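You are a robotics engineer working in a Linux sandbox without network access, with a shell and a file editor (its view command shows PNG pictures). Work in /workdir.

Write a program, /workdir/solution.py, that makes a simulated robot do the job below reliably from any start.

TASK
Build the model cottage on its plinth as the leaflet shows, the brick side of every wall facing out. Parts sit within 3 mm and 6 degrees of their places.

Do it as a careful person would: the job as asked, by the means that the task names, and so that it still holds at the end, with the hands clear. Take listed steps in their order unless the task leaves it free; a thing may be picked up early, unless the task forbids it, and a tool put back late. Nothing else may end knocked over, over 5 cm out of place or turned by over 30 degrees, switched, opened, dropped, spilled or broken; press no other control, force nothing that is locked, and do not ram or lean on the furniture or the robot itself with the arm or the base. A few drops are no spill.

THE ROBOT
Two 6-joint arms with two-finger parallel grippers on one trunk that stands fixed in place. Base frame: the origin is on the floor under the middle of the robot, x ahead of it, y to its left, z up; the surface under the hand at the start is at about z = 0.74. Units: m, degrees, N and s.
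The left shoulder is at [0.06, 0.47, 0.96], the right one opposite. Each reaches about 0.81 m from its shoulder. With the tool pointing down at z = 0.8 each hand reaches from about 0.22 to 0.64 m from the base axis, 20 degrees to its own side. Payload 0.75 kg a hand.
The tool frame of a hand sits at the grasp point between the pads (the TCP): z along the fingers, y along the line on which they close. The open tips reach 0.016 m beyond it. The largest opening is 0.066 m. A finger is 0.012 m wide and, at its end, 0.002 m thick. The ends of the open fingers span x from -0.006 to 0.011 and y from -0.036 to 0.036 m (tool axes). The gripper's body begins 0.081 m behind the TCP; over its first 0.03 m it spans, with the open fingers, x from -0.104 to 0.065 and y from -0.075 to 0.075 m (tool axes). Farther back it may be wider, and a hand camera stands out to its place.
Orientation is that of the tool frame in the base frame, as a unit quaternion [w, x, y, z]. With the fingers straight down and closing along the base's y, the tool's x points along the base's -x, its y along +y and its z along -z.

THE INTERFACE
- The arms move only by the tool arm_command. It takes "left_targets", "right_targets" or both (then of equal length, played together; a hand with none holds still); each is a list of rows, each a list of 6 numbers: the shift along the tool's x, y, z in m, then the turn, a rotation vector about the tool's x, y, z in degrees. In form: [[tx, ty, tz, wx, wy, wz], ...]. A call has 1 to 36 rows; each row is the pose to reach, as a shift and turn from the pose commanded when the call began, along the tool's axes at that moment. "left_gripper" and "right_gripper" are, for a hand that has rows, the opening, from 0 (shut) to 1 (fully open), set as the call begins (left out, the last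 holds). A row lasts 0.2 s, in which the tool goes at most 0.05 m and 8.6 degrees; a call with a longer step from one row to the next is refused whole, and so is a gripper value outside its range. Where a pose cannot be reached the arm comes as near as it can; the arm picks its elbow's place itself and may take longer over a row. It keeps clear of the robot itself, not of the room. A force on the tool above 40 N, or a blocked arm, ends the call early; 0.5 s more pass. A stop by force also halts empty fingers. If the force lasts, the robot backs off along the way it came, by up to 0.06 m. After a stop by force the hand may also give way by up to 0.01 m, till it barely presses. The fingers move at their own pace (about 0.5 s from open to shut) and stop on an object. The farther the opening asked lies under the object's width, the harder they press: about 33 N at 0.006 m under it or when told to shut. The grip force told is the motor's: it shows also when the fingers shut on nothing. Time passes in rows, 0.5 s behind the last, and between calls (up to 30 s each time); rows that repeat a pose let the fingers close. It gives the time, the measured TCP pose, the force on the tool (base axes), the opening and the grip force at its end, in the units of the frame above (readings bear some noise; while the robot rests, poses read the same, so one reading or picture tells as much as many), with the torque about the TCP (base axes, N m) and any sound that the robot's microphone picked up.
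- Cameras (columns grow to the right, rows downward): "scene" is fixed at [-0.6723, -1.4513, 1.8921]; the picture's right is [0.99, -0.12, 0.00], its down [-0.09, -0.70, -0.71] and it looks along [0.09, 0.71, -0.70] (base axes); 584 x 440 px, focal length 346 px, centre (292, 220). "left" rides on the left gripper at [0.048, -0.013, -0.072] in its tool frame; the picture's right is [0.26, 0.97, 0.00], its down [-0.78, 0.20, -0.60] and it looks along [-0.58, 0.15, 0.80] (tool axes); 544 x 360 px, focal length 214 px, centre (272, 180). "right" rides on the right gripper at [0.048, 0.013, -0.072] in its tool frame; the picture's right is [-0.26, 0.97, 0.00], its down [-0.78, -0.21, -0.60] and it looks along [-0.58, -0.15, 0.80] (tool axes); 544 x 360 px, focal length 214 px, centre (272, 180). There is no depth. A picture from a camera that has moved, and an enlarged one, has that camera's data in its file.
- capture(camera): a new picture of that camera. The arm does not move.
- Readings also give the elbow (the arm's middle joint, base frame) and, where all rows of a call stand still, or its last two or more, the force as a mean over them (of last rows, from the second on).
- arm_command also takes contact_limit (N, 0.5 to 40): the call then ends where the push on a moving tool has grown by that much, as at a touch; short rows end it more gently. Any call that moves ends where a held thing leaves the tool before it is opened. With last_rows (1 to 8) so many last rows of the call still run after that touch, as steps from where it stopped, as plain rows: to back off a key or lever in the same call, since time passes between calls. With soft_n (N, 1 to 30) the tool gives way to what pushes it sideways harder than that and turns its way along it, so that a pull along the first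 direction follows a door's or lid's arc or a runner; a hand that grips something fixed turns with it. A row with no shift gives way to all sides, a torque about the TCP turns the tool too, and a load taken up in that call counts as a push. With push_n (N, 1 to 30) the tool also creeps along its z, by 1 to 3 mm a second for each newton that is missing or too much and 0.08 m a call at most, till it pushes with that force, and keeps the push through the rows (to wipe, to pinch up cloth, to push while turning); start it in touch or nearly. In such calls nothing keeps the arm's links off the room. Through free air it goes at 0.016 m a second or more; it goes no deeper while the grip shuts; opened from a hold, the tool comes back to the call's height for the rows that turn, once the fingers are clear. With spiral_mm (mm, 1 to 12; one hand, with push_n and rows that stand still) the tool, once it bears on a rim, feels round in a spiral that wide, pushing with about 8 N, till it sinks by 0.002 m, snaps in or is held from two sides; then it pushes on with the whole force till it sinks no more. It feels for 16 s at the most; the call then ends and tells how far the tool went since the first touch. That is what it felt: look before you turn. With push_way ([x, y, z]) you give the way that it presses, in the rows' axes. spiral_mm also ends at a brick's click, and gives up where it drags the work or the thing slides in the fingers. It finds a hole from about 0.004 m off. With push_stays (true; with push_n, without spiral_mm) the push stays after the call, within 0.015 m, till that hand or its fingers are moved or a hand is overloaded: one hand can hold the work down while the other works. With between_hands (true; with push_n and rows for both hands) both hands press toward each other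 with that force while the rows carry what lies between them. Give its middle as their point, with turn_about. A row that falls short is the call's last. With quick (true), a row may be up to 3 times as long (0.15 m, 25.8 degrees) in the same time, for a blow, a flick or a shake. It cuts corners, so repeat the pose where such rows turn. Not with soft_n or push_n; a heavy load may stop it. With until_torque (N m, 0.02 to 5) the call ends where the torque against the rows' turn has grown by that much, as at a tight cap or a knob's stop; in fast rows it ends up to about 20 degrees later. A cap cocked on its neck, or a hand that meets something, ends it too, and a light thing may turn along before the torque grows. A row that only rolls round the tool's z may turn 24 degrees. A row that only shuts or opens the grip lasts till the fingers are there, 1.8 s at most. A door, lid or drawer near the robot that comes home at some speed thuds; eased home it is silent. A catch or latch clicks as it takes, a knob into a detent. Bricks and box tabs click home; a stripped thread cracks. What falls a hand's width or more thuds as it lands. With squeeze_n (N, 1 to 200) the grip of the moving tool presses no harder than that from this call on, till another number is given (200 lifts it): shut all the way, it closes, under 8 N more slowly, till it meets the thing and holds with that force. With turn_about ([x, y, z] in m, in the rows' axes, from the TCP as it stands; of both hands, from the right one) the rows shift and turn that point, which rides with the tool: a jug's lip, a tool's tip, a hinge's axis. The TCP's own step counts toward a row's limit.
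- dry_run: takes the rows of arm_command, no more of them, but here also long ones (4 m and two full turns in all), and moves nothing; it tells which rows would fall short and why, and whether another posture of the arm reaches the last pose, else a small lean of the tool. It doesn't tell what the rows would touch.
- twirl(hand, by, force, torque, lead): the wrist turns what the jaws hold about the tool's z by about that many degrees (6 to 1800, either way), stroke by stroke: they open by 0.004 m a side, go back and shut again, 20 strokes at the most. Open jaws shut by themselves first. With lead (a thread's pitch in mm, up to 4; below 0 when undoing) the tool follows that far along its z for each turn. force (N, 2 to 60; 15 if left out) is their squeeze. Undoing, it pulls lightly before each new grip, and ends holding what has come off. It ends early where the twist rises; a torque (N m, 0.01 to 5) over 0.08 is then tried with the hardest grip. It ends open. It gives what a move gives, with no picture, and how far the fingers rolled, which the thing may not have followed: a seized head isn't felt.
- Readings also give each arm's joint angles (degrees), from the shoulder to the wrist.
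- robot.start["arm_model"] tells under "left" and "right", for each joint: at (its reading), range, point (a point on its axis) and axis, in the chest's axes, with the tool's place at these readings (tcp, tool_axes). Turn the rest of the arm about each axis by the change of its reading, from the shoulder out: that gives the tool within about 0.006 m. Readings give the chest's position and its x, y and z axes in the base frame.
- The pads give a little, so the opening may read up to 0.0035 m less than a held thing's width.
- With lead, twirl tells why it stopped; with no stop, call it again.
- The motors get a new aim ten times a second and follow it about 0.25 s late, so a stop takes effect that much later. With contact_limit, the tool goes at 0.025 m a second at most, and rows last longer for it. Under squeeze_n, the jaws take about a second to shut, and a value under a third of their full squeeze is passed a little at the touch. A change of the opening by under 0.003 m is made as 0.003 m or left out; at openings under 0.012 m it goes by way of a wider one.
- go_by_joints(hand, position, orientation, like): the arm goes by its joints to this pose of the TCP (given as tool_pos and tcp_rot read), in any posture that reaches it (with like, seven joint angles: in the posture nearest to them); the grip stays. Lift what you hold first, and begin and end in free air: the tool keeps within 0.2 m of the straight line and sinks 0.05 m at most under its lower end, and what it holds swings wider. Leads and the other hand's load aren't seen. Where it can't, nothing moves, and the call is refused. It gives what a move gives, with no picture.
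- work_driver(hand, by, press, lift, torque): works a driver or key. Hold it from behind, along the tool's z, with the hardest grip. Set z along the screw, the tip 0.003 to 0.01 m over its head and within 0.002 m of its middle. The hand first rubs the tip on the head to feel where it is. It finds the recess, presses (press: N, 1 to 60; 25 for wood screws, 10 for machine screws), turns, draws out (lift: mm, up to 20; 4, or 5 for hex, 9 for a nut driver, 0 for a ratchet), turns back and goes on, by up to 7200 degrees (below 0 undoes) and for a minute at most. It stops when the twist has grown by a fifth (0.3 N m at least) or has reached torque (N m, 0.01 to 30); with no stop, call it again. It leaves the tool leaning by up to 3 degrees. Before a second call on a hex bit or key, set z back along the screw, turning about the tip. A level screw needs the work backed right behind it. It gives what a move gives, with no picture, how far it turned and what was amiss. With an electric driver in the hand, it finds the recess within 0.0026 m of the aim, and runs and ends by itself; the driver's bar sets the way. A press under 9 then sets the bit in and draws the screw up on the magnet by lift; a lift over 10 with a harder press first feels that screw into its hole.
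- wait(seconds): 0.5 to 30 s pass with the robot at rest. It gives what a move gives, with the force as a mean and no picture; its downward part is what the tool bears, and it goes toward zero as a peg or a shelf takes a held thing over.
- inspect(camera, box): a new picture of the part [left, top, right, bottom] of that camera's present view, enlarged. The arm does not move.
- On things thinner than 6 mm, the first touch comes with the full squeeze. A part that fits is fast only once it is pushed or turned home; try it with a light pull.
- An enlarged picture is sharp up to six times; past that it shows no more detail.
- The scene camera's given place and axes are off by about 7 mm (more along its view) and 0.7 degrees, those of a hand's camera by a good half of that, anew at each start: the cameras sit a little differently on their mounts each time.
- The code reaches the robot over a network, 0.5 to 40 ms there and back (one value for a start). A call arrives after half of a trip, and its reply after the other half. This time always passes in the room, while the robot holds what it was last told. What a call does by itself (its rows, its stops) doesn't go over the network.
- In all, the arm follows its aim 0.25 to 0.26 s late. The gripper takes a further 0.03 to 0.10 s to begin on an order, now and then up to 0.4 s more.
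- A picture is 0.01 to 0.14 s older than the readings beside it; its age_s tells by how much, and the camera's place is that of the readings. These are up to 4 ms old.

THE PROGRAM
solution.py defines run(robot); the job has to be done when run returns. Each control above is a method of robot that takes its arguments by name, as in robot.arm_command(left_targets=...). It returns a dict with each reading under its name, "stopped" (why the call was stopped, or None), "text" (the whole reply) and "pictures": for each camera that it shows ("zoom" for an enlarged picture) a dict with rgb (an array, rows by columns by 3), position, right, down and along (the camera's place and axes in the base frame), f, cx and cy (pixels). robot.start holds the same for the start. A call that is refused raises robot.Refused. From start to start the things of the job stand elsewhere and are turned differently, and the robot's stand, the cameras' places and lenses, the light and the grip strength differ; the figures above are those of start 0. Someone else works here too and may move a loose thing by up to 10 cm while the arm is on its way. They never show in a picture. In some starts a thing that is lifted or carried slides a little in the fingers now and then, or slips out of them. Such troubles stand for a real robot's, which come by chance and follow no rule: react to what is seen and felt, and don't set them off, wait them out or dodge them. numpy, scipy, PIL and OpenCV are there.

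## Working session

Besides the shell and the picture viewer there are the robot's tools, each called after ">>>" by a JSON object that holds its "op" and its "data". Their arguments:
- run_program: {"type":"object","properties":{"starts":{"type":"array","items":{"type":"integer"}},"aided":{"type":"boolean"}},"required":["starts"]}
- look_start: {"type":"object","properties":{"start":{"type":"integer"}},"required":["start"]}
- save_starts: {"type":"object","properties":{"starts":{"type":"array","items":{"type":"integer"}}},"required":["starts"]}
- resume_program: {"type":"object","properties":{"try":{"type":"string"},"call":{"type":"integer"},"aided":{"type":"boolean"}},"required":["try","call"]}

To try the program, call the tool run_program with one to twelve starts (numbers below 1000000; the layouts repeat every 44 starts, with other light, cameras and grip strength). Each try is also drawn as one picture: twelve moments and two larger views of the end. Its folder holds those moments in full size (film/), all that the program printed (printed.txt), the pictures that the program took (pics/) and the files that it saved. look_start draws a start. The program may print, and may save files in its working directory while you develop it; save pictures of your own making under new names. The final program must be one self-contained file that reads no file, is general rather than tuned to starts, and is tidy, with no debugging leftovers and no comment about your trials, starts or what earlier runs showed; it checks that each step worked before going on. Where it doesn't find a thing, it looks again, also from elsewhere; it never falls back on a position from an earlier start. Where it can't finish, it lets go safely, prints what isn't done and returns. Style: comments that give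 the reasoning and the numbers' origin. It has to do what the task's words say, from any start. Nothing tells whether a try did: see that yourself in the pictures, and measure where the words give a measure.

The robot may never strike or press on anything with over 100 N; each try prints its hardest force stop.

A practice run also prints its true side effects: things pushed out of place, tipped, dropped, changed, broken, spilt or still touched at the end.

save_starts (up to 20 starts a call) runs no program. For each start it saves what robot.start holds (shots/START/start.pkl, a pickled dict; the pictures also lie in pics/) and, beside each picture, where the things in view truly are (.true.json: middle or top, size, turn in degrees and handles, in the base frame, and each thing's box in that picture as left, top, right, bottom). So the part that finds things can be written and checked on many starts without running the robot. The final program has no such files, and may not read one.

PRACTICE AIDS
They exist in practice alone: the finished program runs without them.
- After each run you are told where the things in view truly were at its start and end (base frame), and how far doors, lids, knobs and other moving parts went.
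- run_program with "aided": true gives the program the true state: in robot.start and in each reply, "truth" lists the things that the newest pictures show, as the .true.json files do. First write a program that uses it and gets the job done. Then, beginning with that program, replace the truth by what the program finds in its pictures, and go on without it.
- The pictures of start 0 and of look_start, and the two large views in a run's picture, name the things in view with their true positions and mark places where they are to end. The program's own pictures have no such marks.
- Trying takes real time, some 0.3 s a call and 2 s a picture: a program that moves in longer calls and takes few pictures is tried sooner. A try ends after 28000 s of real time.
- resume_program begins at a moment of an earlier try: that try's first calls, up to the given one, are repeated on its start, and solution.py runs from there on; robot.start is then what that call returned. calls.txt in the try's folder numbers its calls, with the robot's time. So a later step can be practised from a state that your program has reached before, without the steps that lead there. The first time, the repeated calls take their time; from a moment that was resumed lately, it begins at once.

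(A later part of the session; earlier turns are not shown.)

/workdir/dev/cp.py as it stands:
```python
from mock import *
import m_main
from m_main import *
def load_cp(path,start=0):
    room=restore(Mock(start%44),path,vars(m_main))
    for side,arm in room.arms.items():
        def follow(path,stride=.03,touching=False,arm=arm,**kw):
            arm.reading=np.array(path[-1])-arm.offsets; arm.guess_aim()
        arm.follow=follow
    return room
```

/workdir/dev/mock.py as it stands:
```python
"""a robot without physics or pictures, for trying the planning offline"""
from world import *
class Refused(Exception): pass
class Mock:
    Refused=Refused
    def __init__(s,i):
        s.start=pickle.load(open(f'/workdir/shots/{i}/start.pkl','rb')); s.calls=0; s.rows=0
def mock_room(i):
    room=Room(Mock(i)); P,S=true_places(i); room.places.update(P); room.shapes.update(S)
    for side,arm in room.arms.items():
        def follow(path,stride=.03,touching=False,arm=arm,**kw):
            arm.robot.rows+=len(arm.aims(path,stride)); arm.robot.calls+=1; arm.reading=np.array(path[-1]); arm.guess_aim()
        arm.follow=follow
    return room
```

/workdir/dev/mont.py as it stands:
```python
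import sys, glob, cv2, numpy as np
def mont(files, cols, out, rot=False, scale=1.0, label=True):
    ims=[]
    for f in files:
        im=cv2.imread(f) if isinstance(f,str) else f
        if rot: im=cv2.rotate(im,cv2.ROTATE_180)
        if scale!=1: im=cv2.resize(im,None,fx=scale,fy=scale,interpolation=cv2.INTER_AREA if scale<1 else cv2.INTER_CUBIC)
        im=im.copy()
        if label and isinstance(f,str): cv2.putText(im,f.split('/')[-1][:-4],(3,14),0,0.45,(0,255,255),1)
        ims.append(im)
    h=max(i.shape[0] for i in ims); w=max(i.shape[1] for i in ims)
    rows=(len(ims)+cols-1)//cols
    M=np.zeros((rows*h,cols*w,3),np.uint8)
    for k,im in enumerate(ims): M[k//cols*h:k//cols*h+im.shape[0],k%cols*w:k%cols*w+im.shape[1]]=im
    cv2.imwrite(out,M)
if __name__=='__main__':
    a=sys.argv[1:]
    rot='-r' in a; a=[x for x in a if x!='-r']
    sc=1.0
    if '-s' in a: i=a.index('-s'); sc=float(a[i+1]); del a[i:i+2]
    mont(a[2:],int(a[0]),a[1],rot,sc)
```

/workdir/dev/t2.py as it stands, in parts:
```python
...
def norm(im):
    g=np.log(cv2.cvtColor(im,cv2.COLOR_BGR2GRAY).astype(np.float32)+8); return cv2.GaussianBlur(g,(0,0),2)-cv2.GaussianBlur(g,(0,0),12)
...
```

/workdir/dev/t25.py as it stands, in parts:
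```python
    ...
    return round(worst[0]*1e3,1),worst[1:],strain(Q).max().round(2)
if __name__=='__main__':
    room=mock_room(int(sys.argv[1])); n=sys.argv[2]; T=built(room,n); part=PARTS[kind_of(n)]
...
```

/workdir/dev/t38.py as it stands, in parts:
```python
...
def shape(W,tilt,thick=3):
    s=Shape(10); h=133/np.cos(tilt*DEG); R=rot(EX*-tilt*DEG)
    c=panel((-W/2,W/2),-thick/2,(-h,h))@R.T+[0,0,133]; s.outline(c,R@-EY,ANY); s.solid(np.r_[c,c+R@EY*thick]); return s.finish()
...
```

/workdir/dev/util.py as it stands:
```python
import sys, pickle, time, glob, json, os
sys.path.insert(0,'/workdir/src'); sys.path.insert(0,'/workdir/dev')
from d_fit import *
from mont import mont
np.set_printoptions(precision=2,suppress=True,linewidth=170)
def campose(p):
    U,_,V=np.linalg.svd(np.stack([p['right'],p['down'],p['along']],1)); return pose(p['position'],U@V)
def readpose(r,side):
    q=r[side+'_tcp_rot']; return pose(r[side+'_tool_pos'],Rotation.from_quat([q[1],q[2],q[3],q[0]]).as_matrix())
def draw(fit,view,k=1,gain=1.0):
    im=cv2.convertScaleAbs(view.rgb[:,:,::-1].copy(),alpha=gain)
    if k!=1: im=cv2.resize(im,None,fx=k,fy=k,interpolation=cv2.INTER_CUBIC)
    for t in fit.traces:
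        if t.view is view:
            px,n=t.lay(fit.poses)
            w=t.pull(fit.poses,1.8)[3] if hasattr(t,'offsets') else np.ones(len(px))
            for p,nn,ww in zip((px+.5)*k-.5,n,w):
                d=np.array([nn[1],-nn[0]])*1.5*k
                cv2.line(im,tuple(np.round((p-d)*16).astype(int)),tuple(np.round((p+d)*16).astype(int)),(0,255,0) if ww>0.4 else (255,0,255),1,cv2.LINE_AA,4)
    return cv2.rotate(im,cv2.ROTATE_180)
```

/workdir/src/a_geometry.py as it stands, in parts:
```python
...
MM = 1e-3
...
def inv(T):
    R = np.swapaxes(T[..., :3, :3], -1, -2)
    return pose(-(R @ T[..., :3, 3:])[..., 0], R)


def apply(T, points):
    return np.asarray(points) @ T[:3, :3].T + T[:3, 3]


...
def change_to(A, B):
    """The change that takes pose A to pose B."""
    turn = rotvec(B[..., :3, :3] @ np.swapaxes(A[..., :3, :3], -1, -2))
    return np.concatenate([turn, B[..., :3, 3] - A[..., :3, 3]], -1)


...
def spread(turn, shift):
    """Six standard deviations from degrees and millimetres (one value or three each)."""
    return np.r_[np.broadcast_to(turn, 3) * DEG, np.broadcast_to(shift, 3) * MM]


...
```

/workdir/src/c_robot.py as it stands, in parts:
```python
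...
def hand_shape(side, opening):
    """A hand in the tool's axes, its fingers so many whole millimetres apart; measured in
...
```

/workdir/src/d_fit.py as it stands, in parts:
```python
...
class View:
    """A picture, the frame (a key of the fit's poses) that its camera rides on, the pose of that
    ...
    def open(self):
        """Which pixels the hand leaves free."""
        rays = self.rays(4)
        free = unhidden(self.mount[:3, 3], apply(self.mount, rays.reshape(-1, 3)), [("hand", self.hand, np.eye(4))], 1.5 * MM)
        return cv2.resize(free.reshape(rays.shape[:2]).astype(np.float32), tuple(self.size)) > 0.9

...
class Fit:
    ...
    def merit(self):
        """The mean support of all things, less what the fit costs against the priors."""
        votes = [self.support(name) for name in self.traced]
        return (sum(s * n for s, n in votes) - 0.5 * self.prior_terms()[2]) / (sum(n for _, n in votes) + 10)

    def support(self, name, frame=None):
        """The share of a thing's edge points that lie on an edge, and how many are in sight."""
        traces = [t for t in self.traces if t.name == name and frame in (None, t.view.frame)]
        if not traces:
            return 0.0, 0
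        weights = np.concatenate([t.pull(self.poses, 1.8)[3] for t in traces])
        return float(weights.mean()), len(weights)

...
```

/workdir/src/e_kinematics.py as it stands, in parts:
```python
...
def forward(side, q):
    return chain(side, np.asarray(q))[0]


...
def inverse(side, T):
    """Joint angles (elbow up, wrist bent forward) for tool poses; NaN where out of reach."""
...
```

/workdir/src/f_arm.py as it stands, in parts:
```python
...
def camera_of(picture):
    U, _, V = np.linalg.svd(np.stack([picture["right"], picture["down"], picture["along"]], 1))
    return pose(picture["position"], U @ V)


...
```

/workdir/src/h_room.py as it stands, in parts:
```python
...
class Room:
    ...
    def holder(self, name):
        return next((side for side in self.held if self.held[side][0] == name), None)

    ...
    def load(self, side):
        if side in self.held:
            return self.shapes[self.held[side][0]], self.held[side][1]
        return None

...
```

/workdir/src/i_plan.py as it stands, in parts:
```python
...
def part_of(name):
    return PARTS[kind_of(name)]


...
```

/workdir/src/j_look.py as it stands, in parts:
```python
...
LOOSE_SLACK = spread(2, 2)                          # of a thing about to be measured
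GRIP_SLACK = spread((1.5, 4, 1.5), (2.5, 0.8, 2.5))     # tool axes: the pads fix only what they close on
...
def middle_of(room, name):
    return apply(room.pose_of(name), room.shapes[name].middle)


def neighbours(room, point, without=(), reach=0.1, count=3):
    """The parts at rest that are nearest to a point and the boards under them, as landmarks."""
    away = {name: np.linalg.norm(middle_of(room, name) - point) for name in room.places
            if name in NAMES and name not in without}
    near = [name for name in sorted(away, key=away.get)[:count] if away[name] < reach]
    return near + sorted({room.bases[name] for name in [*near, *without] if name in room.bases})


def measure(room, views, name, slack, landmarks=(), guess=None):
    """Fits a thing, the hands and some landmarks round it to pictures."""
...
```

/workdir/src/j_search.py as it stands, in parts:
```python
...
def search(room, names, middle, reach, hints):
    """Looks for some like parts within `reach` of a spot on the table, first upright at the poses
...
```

```bash
cd /workdir; cat runs/026_start13/pics/256_zoom.json; echo; cat > dev/r1.py <<'E'
from cp import *
from util import *
import json
from PIL import Image
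def pic(path):
    d=json.load(open(path+'.json')); d['rgb']=np.array(Image.open(path+'.png').convert('RGB')); return d
room=load_cp('/workdir/runs/026_start13/cp/253.pkl',13)
p=pic('/workdir/runs/026_start13/pics/256_zoom'); print(p.keys())
arm=room.arms['left']
T=camera_of(p)@inv(arm.told_mount); arm.reading=inverse('left',T); arm.bias=np.eye(4); arm.width=0.0413
view=View(p,'left',forward('left',arm.q),arm.mount,hand_shape('left',41))
print(room.bases, neighbours(room, middle_of(room,'pier 2'),['pier 2']))
for k in range(8):
    fit=measure(room,[view],'pier 2',LOOSE_SLACK,neighbours(room, middle_of(room,'pier 2'),['pier 2']))
    print(round(fit.merit(),3),[np.round(fit.support(n),2) for n in fit.traced],change_to(room.places['pier 2'],fit.poses['pier 2'])/spread(1,1),change_to(view.tool,fit.poses['left'])/spread(1,1))
E
cd dev; OMP_NUM_THREADS=1 python r1.py
```

```text
cat: runs/026_start13/pics/256_zoom.json: No such file or directory
Traceback (most recent call last):
  File "/workdir/dev/r1.py", line 8, in <module>
    p=pic('/workdir/runs/026_start13/pics/256_zoom'); print(p.keys())
  File "/workdir/dev/r1.py", line 6, in pic
    d=json.load(open(path+'.json')); d['rgb']=np.array(Image.open(path+'.png').convert('RGB')); return d
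                ~~~~^^^^^^^^^^^^^^
FileNotFoundError: [Errno 2] No such file or directory: '/workdir/runs/026_start13/pics/256_zoom.json'
```

```bash
cd /workdir; ls runs/026_start13/pics/*.png | wc -l; ls runs/026_start13/pics | grep -v json | tr '\n' ' ' | cut -c1-1500; cat runs/026_start13/pics/006_zoom.json; du -sh runs/026_start13
```

```text
156
000_left.png 000_right.png 000_scene.png 006_zoom.png 009_zoom.png 012_zoom.png 014_zoom.png 017_zoom.png 019_zoom.png 022_zoom.png 025_zoom.png 029_zoom.png 032_zoom.png 034_zoom.png 037_zoom.png 039_zoom.png 043_zoom.png 045_zoom.png 048_zoom.png 053_zoom.png 056_zoom.png 060_zoom.png 064_zoom.png 068_zoom.png 070_zoom.png 074_zoom.png 076_zoom.png 080_zoom.png 084_zoom.png 086_zoom.png 089_zoom.png 091_zoom.png 095_zoom.png 097_zoom.png 101_zoom.png 103_zoom.png 107_zoom.png 111_zoom.png 113_zoom.png 117_zoom.png 121_zoom.png 123_zoom.png 127_zoom.png 131_zoom.png 133_zoom.png 137_zoom.png 142_zoom.png 149_zoom.png 150_zoom.png 158_zoom.png 159_zoom.png 162_zoom.png 170_zoom.png 171_zoom.png 177_zoom.png 178_zoom.png 182_zoom.png 191_zoom.png 192_zoom.png 201_zoom.png 202_zoom.png 208_zoom.png 210_zoom.png 212_zoom.png 213_zoom.png 218_zoom.png 220_zoom.png 222_zoom.png 224_zoom.png 227_zoom.png 229_zoom.png 232_zoom.png 234_zoom.png 237_zoom.png 239_zoom.png 241_zoom.png 243_zoom.png 248_zoom.png 250_zoom.png 252_zoom.png 253_zoom.png 258_zoom.png 260_zoom.png 262_zoom.png 264_zoom.png 266_zoom.png 268_zoom.png 271_zoom.png 273_zoom.png 275_zoom.png 277_zoom.png 279_zoom.png 281_zoom.png 285_zoom.png 286_zoom.png 295_zoom.png 296_zoom.png 299_zoom.png 307_zoom.png 308_zoom.png 310_zoom.png 312_zoom.png 318_zoom.png 319_zoom.png 323_zoom.png 331_zoom.png 332_zoom.png 338_zoom.png 339_zoom.png 343_zoom.png 350_zoom.png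 351_zoom.png 358_zoom.png 359_zoom.png 362_zoom.png 370
{"position": [0.2965, 0.0128, 1.1367], "right": [-0.5829, -0.8068, -0.096], "down": [-0.8016, 0.5903, -0.0948], "along": [0.1332, 0.0217, -0.9909], "f": 213.8, "cx": 272.0, "cy": 180.0, "age_s": 0.015}69M	runs/026_start13
```

```bash
cd /workdir; cat > dev/r1.py <<'E'
from cp import *
from util import *
import json
from PIL import Image
def pic(path):
    d=json.load(open(path+'.json')); d['rgb']=np.array(Image.open(path+'.png').convert('RGB')); return d
def find(run,k):
    im=cv2.imread(f'/workdir/runs/{run}/fits/{k:03d}.jpg'); out=[]
    files=sorted(glob.glob(f'/workdir/runs/{run}/pics/*_zoom.png'))
    small=[cv2.resize(cv2.rotate(cv2.convertScaleAbs(cv2.imread(f),alpha=1.3),cv2.ROTATE_180),(34,22),interpolation=cv2.INTER_AREA).astype(float) for f in files]
    for x in range(0,im.shape[1],544):
        s=cv2.resize(im[:,x:x+544],(34,22),interpolation=cv2.INTER_AREA).astype(float)
        out.append(files[int(np.argmin([np.abs(s-t).mean() for t in small]))][:-4])
    return out
def view_of(room,side,path,width):
    p=pic(path); arm=room.arms[side]
    T=camera_of(p)@inv(arm.told_mount); arm.reading=inverse(side,T); arm.bias=np.eye(4); arm.width=width*MM
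    return View(p,side,forward(side,arm.q),arm.mount,hand_shape(side,width))
if __name__=='__main__':
    room=load_cp('/workdir/runs/026_start13/cp/253.pkl',13)
    f=find('026_start13',54); print(f)
    view=view_of(room,'left',f[0],41)
    print(room.bases, neighbours(room, middle_of(room,'pier 2'),['pier 2']))
    for k in range(8):
        fit=measure(room,[view],'pier 2',LOOSE_SLACK,neighbours(room, middle_of(room,'pier 2'),['pier 2']))
        print(round(fit.merit(),3),[np.round(fit.support(n),2) for n in fit.traced],change_to(room.places['pier 2'],fit.poses['pier 2'])/spread(1,1),change_to(view.tool,fit.poses['left'])/spread(1,1))
E
cd dev; OMP_NUM_THREADS=1 python r1.py
```

```text
['/workdir/runs/026_start13/pics/299_zoom']
{'doorway wall': 'wall board', 'weathered wall': 'wall board', 'first gable': 'wall board', 'second gable': 'wall board', 'lamp post': 'roof board', 'pot': 'roof board', 'roof': 'roof board', 'door': 'plinth', 'stack': 'plinth', 'pier 1': 'plinth'} ['pier 3']
0.51 [array([  0.5, 152. ]), array([  0.56, 142.  ])] [ 0.59  0.46  1.28 -1.25  0.2   0.21] [-0.05  0.01  0.04 -0.46  0.59 -0.21]
0.51 [array([  0.56, 178.  ]), array([  0.53, 148.  ])] [-2.48 -1.96 -0.33 -1.86 -5.59 -0.14] [ 0.06 -0.02 -0.07  0.57  1.01 -0.65]
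0.5 [array([  0.49, 154.  ]), array([  0.55, 140.  ])] [ 0.61  0.52  1.29 -1.38  0.16  0.17] [-0.06  0.01  0.04 -0.62  0.58  0.04]
0.507 [array([  0.5, 151. ]), array([  0.56, 139.  ])] [ 0.64  0.45  1.27 -1.3   0.23  0.2 ] [-0.06  0.01  0.03 -0.55  0.58 -0.08]
0.505 [array([  0.49, 154.  ]), array([  0.56, 142.  ])] [ 0.62  0.52  1.29 -1.27  0.19  0.02] [-0.05  0.01  0.04 -0.5   0.59 -0.11]
0.508 [array([  0.51, 149.  ]), array([  0.55, 137.  ])] [ 0.49  0.36  0.95 -1.39  0.11  0.64] [-0.05  0.01  0.03 -0.59  0.58 -0.14]
0.501 [array([  0.49, 154.  ]), array([  0.55, 140.  ])] [ 0.62  0.51  1.29 -1.38  0.16  0.16] [-0.06  0.01  0.04 -0.62  0.58  0.04]
0.506 [array([  0.49, 154.  ]), array([  0.56, 144.  ])] [ 0.61  0.49  1.28 -1.21  0.19  0.09] [-0.05 -0.01  0.04 -0.45  0.59 -0.17]
```

```bash
cd /workdir/dev; cat > r2.py <<'E'
from r1 import *
room=load_cp('/workdir/runs/026_start13/cp/253.pkl',13)
view=view_of(room,'left','/workdir/runs/026_start13/pics/299_zoom',41)
fit=measure(room,[view],'pier 2',LOOSE_SLACK,['pier 3'])
print(change_to(room.places['pier 2'],fit.poses['pier 2'])/spread(1,1))
im=draw(fit,view,3,1.3); cv2.imwrite('/tmp/a.png',im[0:950,550:1250])
E
OMP_NUM_THREADS=1 python r2.py
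```

```text
[ 0.59  0.46  1.28 -1.25  0.2   0.21]
```

View /tmp/a.png

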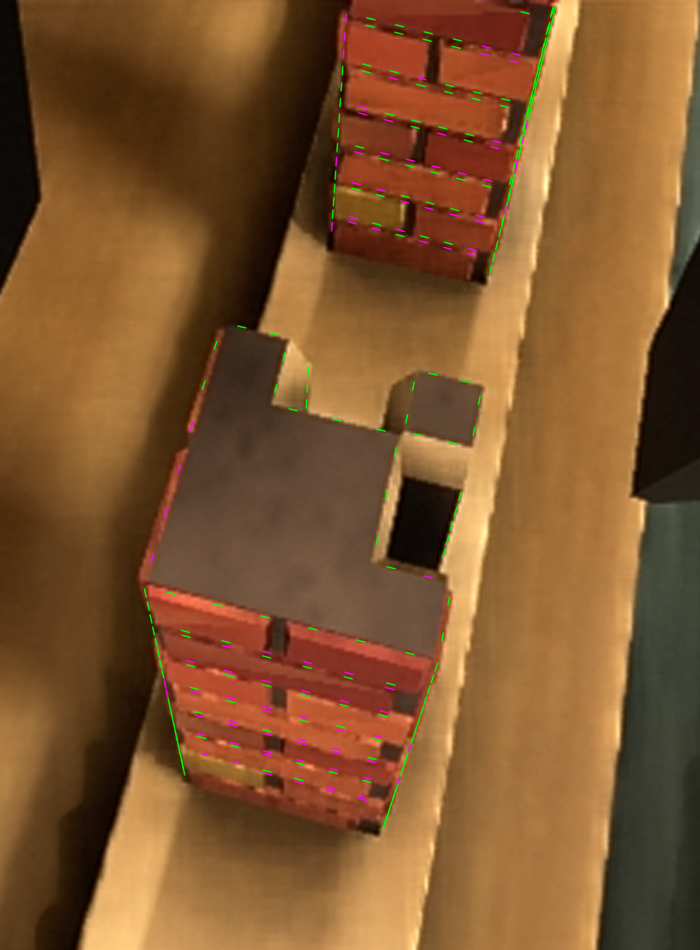

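```bash
cd /workdir/dev; cat > mkset.py <<'E'
from r1 import *
import re,ast
out=[]
for run in ['026_start13','026_start30','026_start6','026_start40']:
    cp=None
    for l in open(f'/workdir/runs/{run}/log.txt'):
        m=re.search(r'checkpoint (\d+) (\w+)',l)
        if m: cp=(m[1],m[2]) if m[2]!='trouble' else None; continue
        m=re.search(r"fit(\d+) ([a-z 1-4]+?) (\[.*\]) (\{.*\}) moved",l)
        if m and cp:
            views=ast.literal_eval(m[3]); marks=list(ast.literal_eval(m[4]))
            if all(v[0] in 'lr' for v in views):
                files=find(run,int(m[1]))
                out.append(dict(run=run,k=int(m[1]),cp=cp,name=m[2],sides=['left' if v[0]=='l' else 'right' for v in views],files=files,marks=marks,old=views))
            cp=None
pickle.dump(out,open('fitset.pkl','wb')); print(len(out))
E
OMP_NUM_THREADS=1 python mkset.py
cat > fs.py <<'E'
from r1 import *
SET=pickle.load(open('/workdir/dev/fitset.pkl','rb'))
def problem(d):
    room=load_cp(f"/workdir/runs/{d['run']}/cp/{d['cp'][0]}.pkl",int(d['run'].split('start')[1]))
    name=d['name']; holder=room.holder(name)
    views=[]
    for s,f in zip(d['sides'],d['files']):
        w=room.arms[s].width/MM if holder else part_of(name).width/MM+18
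        views.append(view_of(room,s,f,int(round(w))))
    marks=[next(n for n in room.places if n[:7]==m and (n in room.built or not holder or n=='plinth')) if not m.startswith('pier') else m for m in d['marks']]
    return room,views,name,GRIP_SLACK if holder else LOOSE_SLACK,marks
def rel(fit,room,name,views):
    base='plinth' if room.holder(name) else views[0].frame
    return inv(fit.poses[base])@fit.poses[name]
def dist(room,name,A,B):
    c=room.shapes[name].bounds.corners
    if len(part_of(name).turns)>4: c=c*[0,0,1]
    return np.linalg.norm(apply(A,c)-apply(B,c),axis=1).max()/MM
if __name__=='__main__':
    res=[]; t=time.process_time(); N=6
    for i,d in enumerate(SET):
        if i%2!=int(sys.argv[2]): continue
        room,views,name,slack,marks=problem(d)
        fits=[measure(room,views,name,slack,marks) for _ in range(N)]
        R=[rel(f,room,name,views) for f in fits]; b=int(np.argmax([f.merit() for f in fits]))
        ds=[dist(room,name,R[b],r) for r in R]
        res.append((i,R,[f.merit() for f in fits],[f.support(name) for f in fits]))
        print(i,d['run'][4:],d['k'],name,len(views),np.round(ds,1),np.round([f.support(name)[0] for f in fits],2),fits[b].support(name)[1],'<<<' if max(ds)>2 else '',flush=True)
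    print('time per fit',(time.process_time()-t)/len(res)/N)
    pickle.dump(res,open(f'/tmp/fs_{sys.argv[1]}_{sys.argv[2]}.pkl','wb'))
E
export OMP_NUM_THREADS=1; (python fs.py old 0 > /tmp/o0.txt & python fs.py old 1 > /tmp/o1.txt; wait); cat /tmp/o0.txt /tmp/o1.txt | sort -n | cut -c1-150
```

```text
80
0 start13 11 door 1 [1.1 1.3 0.7 0.  0.6 0.7] [0.7  0.69 0.72 0.74 0.72 0.72] 80 
time per fit 0.4064183611416667
time per fit 0.6432215352458334
1 start13 12 door 2 [1.4 1.  0.  2.8 1.  1.1] [0.74 0.75 0.77 0.56 0.76 0.75] 152 <<<
2 start13 14 stack 1 [0.2 0.  0.  0.2 0.1 0.2] [0.66 0.68 0.67 0.67 0.67 0.67] 250 
3 start13 15 stack 2 [0.9 0.9 0.9 1.  1.1 0. ] [0.7  0.69 0.69 0.69 0.68 0.69] 500 
4 start13 17 pier 1 1 [0.  0.3 0.  0.2 0.2 0.1] [0.73 0.73 0.73 0.73 0.73 0.73] 143 
5 start13 19 pier 1 2 [0.1 0.1 0.1 0.1 0.  0. ] [0.75 0.75 0.75 0.75 0.75 0.75] 400 
6 start13 52 pier 1 2 [0.1 0.1 0.1 0.1 0.  0.1] [0.78 0.78 0.78 0.78 0.78 0.78] 379 
7 start13 54 pier 2 1 [0.5 0.5 0.1 0.7 0.2 0. ] [0.5  0.5  0.51 0.49 0.51 0.51] 150 
8 start13 55 pier 2 2 [0.8 0.6 2.  0.  0.5 0.6] [0.46 0.47 0.39 0.48 0.48 0.46] 303 <<<
9 start13 60 pier 4 1 [0.  2.3 2.3 2.3 2.3 1.2] [0.59 0.57 0.57 0.57 0.57 0.58] 208 <<<
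10 start13 61 pier 4 2 [3.3 0.2 0.  0.3 2.5 9.1] [0.39 0.63 0.64 0.63 0.46 0.34] 407 <<<
11 start13 64 pier 3 1 [0.  0.2 0.2 2.4 0.2 0.2] [0.6  0.59 0.59 0.6  0.59 0.59] 142 <<<
12 start13 65 pier 3 2 [0.  8.3 0.6 0.2 0.6 3.3] [0.64 0.56 0.65 0.64 0.65 0.59] 274 <<<
13 start13 67 first gable 1 [0. 0. 0. 0. 0. 0.] [0.77 0.77 0.77 0.77 0.77 0.77] 85 
14 start13 68 first gable 2 [0. 0. 0. 0. 0. 0.] [0.75 0.75 0.75 0.75 0.75 0.75] 166 
15 start13 70 second gable 1 [3.5 0.  0.6 0.4 1.6 0.4] [0.65 0.67 0.67 0.67 0.64 0.67] 89 <<<
16 start13 71 second gable 2 [0.5 0.  0.4 0.3 0.4 0.4] [0.72 0.72 0.69 0.71 0.69 0.71] 303 
17 start13 75 doorway wall 1 [0.  0.1 0.1 0.1 0.1 4. ] [0.76 0.76 0.76 0.76 0.76 0.65] 66 <<<
18 start13 76 doorway wall 2 [0.8 0.8 1.  0.3 1.  0. ] [0.64 0.66 0.66 0.69 0.63 0.7 ] 297 
19 start13 78 weathered wall 1 [0. 0. 0. 0. 0. 0.] [0.84 0.84 0.84 0.84 0.84 0.84] 61 
20 start13 79 weathered wall 2 [0.  0.  1.5 1.6 0.  0. ] [0.75 0.75 0.77 0.77 0.75 0.75] 76 
21 start13 82 roof 1 [0. 0. 0. 0. 0. 0.] [0.77 0.77 0.77 0.77 0.77 0.77] 148 
22 start13 83 roof 2 [0.  0.7 0.  0.6 0.5 0. ] [0.7 0.7 0.7 0.7 0.7 0.7] 280 
23 start13 85 lamp post 1 [0.1 0.  0.  0.1 0.  0.1] [0.78 0.78 0.78 0.78 0.78 0.78] 42 
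24 start13 86 lamp post 2 [0.3 0.3 0.3 0.  0.3 0.3] [0.71 0.72 0.7  0.71 0.71 0.71] 92 
25 start13 88 pot 1 [0. 0. 0. 0. 0. 0.] [0.84 0.84 0.84 0.84 0.84 0.84] 76 
26 start13 89 pot 2 [1.3 1.1 0.  1.1 0.5 2. ] [0.82 0.81 0.81 0.81 0.81 0.52] 120 
27 start30 11 door 1 [0.  0.1 0.1 0.2 0.2 0.1] [0.66 0.66 0.66 0.66 0.66 0.66] 83 
28 start30 12 door 2 [0.  0.3 0.2 0.1 0.5 0.1] [0.69 0.68 0.69 0.69 0.68 0.69] 143 
29 start30 14 stack 1 [0.  0.  0.1 0.  0.  0. ] [0.63 0.63 0.63 0.63 0.63 0.63] 250 
30 start30 15 stack 2 [1.6 0.  1.3 0.4 0.8 1.4] [0.5  0.55 0.51 0.54 0.53 0.51] 490 
31 start30 17 pier 4 1 [0. 0. 0. 0. 0. 0.] [0.76 0.76 0.76 0.76 0.76 0.76] 213 
32 start30 22 pier 4 2 [0.2 0.  0.3 0.1 0.2 0.3] [0.69 0.68 0.69 0.69 0.69 0.69] 310 
33 start30 24 pier 1 1 [1.2 0.  1.2 1.2 1.2 1.2] [0.72 0.73 0.72 0.72 0.72 0.72] 141 
34 start30 25 pier 1 2 [0.1 0.1 0.1 0.  0.  0. ] [0.62 0.62 0.62 0.62 0.62 0.62] 338 
35 start30 27 pier 2 1 [0.  2.3 2.3 2.3 0.  2.2] [0.72 0.67 0.67 0.67 0.72 0.67] 193 <<<
36 start30 28 pier 2 2 [0.  0.1 0.2 0.2 0.1 0.1] [0.59 0.59 0.59 0.59 0.59 0.59] 419 
37 start30 30 pier 3 1 [2.5 2.3 0.  0.5 2.5 2.4] [0.59 0.59 0.63 0.61 0.59 0.59] 144 <<<
38 start30 31 pier 3 2 [0.4 0.4 6.6 0.3 0.  0.4] [0.55 0.55 0.47 0.56 0.57 0.55] 409 <<<
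39 start30 33 first gable 1 [0.  0.1 0.1 0.2 0.2 0.1] [0.72 0.72 0.72 0.72 0.72 0.72] 85 
40 start30 34 first gable 2 [0.1 0.  0.1 0.1 0.2 0.1] [0.7  0.71 0.7  0.7  0.7  0.71] 180 
41 start30 36 second gable 1 [3.1 0.  3.1 0.  0.  0. ] [0.74 0.77 0.74 0.77 0.77 0.77] 77 <<<
42 start30 37 second gable 2 [0.  0.3 0.5 1.  0.9 0.7] [0.6  0.59 0.58 0.57 0.57 0.58] 287 
43 start30 39 doorway wall 1 [2.9 0.  2.3 1.1 0.6 0.9] [0.67 0.64 0.64 0.63 0.65 0.65] 70 <<<
44 start30 40 doorway wall 2 [0.1 1.4 0.5 0.6 0.7 0. ] [0.67 0.65 0.67 0.66 0.66 0.67] 307 
45 start6 13 door 1 [1.5 0.  1.2 1.5 1.2 1.5] [0.69 0.7  0.71 0.69 0.71 0.69] 83 
46 start6 14 door 2 [0.1 0.1 0.1 0.  0.  0.1] [0.69 0.69 0.69 0.69 0.69 0.69] 215 
47 start6 16 stack 1 [0.  0.3 1.  0.2 0.2 0.7] [0.52 0.52 0.49 0.51 0.51 0.48] 250 
48 start6 17 stack 2 [0.2 1.4 1.6 3.6 0.  0.2] [0.54 0.53 0.47 0.48 0.54 0.54] 500 <<<
49 start6 21 pier 4 1 [0.  0.  0.6 0.6 0.6 0. ] [0.75 0.75 0.75 0.75 0.75 0.75] 127 
50 start6 22 pier 4 2 [4.6 5.5 9.9 5.1 0.  5. ] [0.49 0.51 0.61 0.48 0.57 0.53] 243 <<<
51 start6 25 pier 1 1 [3.8 1.7 0.  0.  0.3 2.3] [0.5  0.65 0.71 0.7  0.7  0.63] 222 <<<
52 start6 29 pier 1 2 [0.  0.  0.2 0.  0.  0. ] [0.65 0.65 0.65 0.65 0.65 0.65] 349 
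53 start6 31 pier 2 1 [0. 0. 0. 0. 0. 0.] [0.65 0.65 0.65 0.65 0.65 0.65] 199 
54 start6 48 pier 2 2 [0.  0.  0.  4.6 0.  0. ] [0.69 0.69 0.69 0.66 0.69 0.69] 410 <<<
55 start6 49 pier 2 2 [0.1 0.1 0.  0.1 0.  0.2] [0.75 0.75 0.75 0.75 0.75 0.75] 340 
56 start6 51 pier 3 1 [0. 0. 0. 0. 0. 0.] [0.72 0.72 0.72 0.72 0.72 0.72] 154 
57 start6 53 pier 3 2 [1.  0.6 0.9 3.1 2.9 0. ] [0.57 0.62 0.6  0.55 0.5  0.65] 349 <<<
58 start6 55 first gable 1 [0.  0.  0.1 4.1 1.1 0.1] [0.64 0.64 0.64 0.54 0.63 0.64] 79 <<<
59 start6 57 first gable 2 [0.8 0.9 0.  0.4 0.6 0.6] [0.57 0.56 0.59 0.59 0.58 0.57] 312 
60 start6 59 second gable 1 [0.  0.  0.  0.  0.  4.3] [0.69 0.69 0.69 0.69 0.69 0.69] 66 <<<
61 start6 77 second gable 2 [0.1 0.1 0.3 0.2 0.  0.3] [0.69 0.69 0.7  0.69 0.7  0.7 ] 126 
62 start6 78 second gable 2 [0.1 0.  0.1 0.2 0.  0.2] [0.67 0.66 0.67 0.66 0.66 0.66] 171 
63 start6 81 doorway wall 1 [0.9 1.8 4.4 2.7 0.  1.9] [0.58 0.57 0.56 0.53 0.59 0.57] 98 <<<
64 start6 82 doorway wall 2 [0.1 0.1 0.  0.1 0.1 0.1] [0.65 0.65 0.66 0.66 0.66 0.66] 318 
65 start6 84 weathered wall 1 [0.1 0.1 0.  0.1 0.1 0.1] [0.62 0.63 0.62 0.62 0.62 0.62] 68 
66 start6 86 weathered wall 2 [0.1 0.1 0.  0.  0.1 0. ] [0.74 0.74 0.75 0.74 0.74 0.74] 102 
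67 start6 88 roof 1 [0. 0. 0. 0. 0. 0.] [0.72 0.72 0.72 0.72 0.72 0.72] 201 
68 start6 106 roof 1 [0. 0. 0. 0. 0. 0.] [0.72 0.72 0.72 0.72 0.72 0.72] 199 
69 start6 107 roof 2 [0.1 0.3 0.2 0.1 0.  0.2] [0.69 0.69 0.69 0.69 0.69 0.69] 200 
70 start40 11 door 1 [0. 0. 0. 0. 0. 0.] [0.81 0.81 0.81 0.81 0.81 0.81] 80 
71 start40 12 door 2 [5.4 0.3 3.6 0.7 0.7 0. ] [0.69 0.68 0.63 0.67 0.69 0.67] 165 <<<
72 start40 14 stack 1 [2.2 2.  0.3 1.9 0.1 0. ] [0.72 0.71 0.71 0.71 0.71 0.71] 121 <<<
73 start40 15 stack 2 [0.6 0.3 0.3 0.  3.4 2.4] [0.66 0.66 0.65 0.67 0.51 0.62] 374 <<<
74 start40 17 pier 2 1 [0. 0. 0. 0. 0. 0.] [0.6 0.6 0.6 0.6 0.6 0.6] 212 
75 start40 19 pier 2 2 [0.  0.  0.1 0.  0.  0. ] [0.63 0.63 0.63 0.63 0.63 0.63] 380 
76 start40 21 pier 1 1 [0.1 0.2 0.2 0.  0.3 0.3] [0.69 0.69 0.69 0.69 0.69 0.69] 156 
77 start40 22 pier 1 2 [0. 0. 0. 0. 0. 0.] [0.67 0.68 0.67 0.68 0.67 0.68] 310 
78 start40 24 pier 3 1 [0.4 0.2 0.  0.3 0.4 0.4] [0.67 0.67 0.67 0.67 0.67 0.67] 178 
79 start40 25 pier 3 2 [0.2 2.9 0.1 0.1 0.1 0. ] [0.52 0.48 0.53 0.53 0.53 0.53] 354 <<<
```

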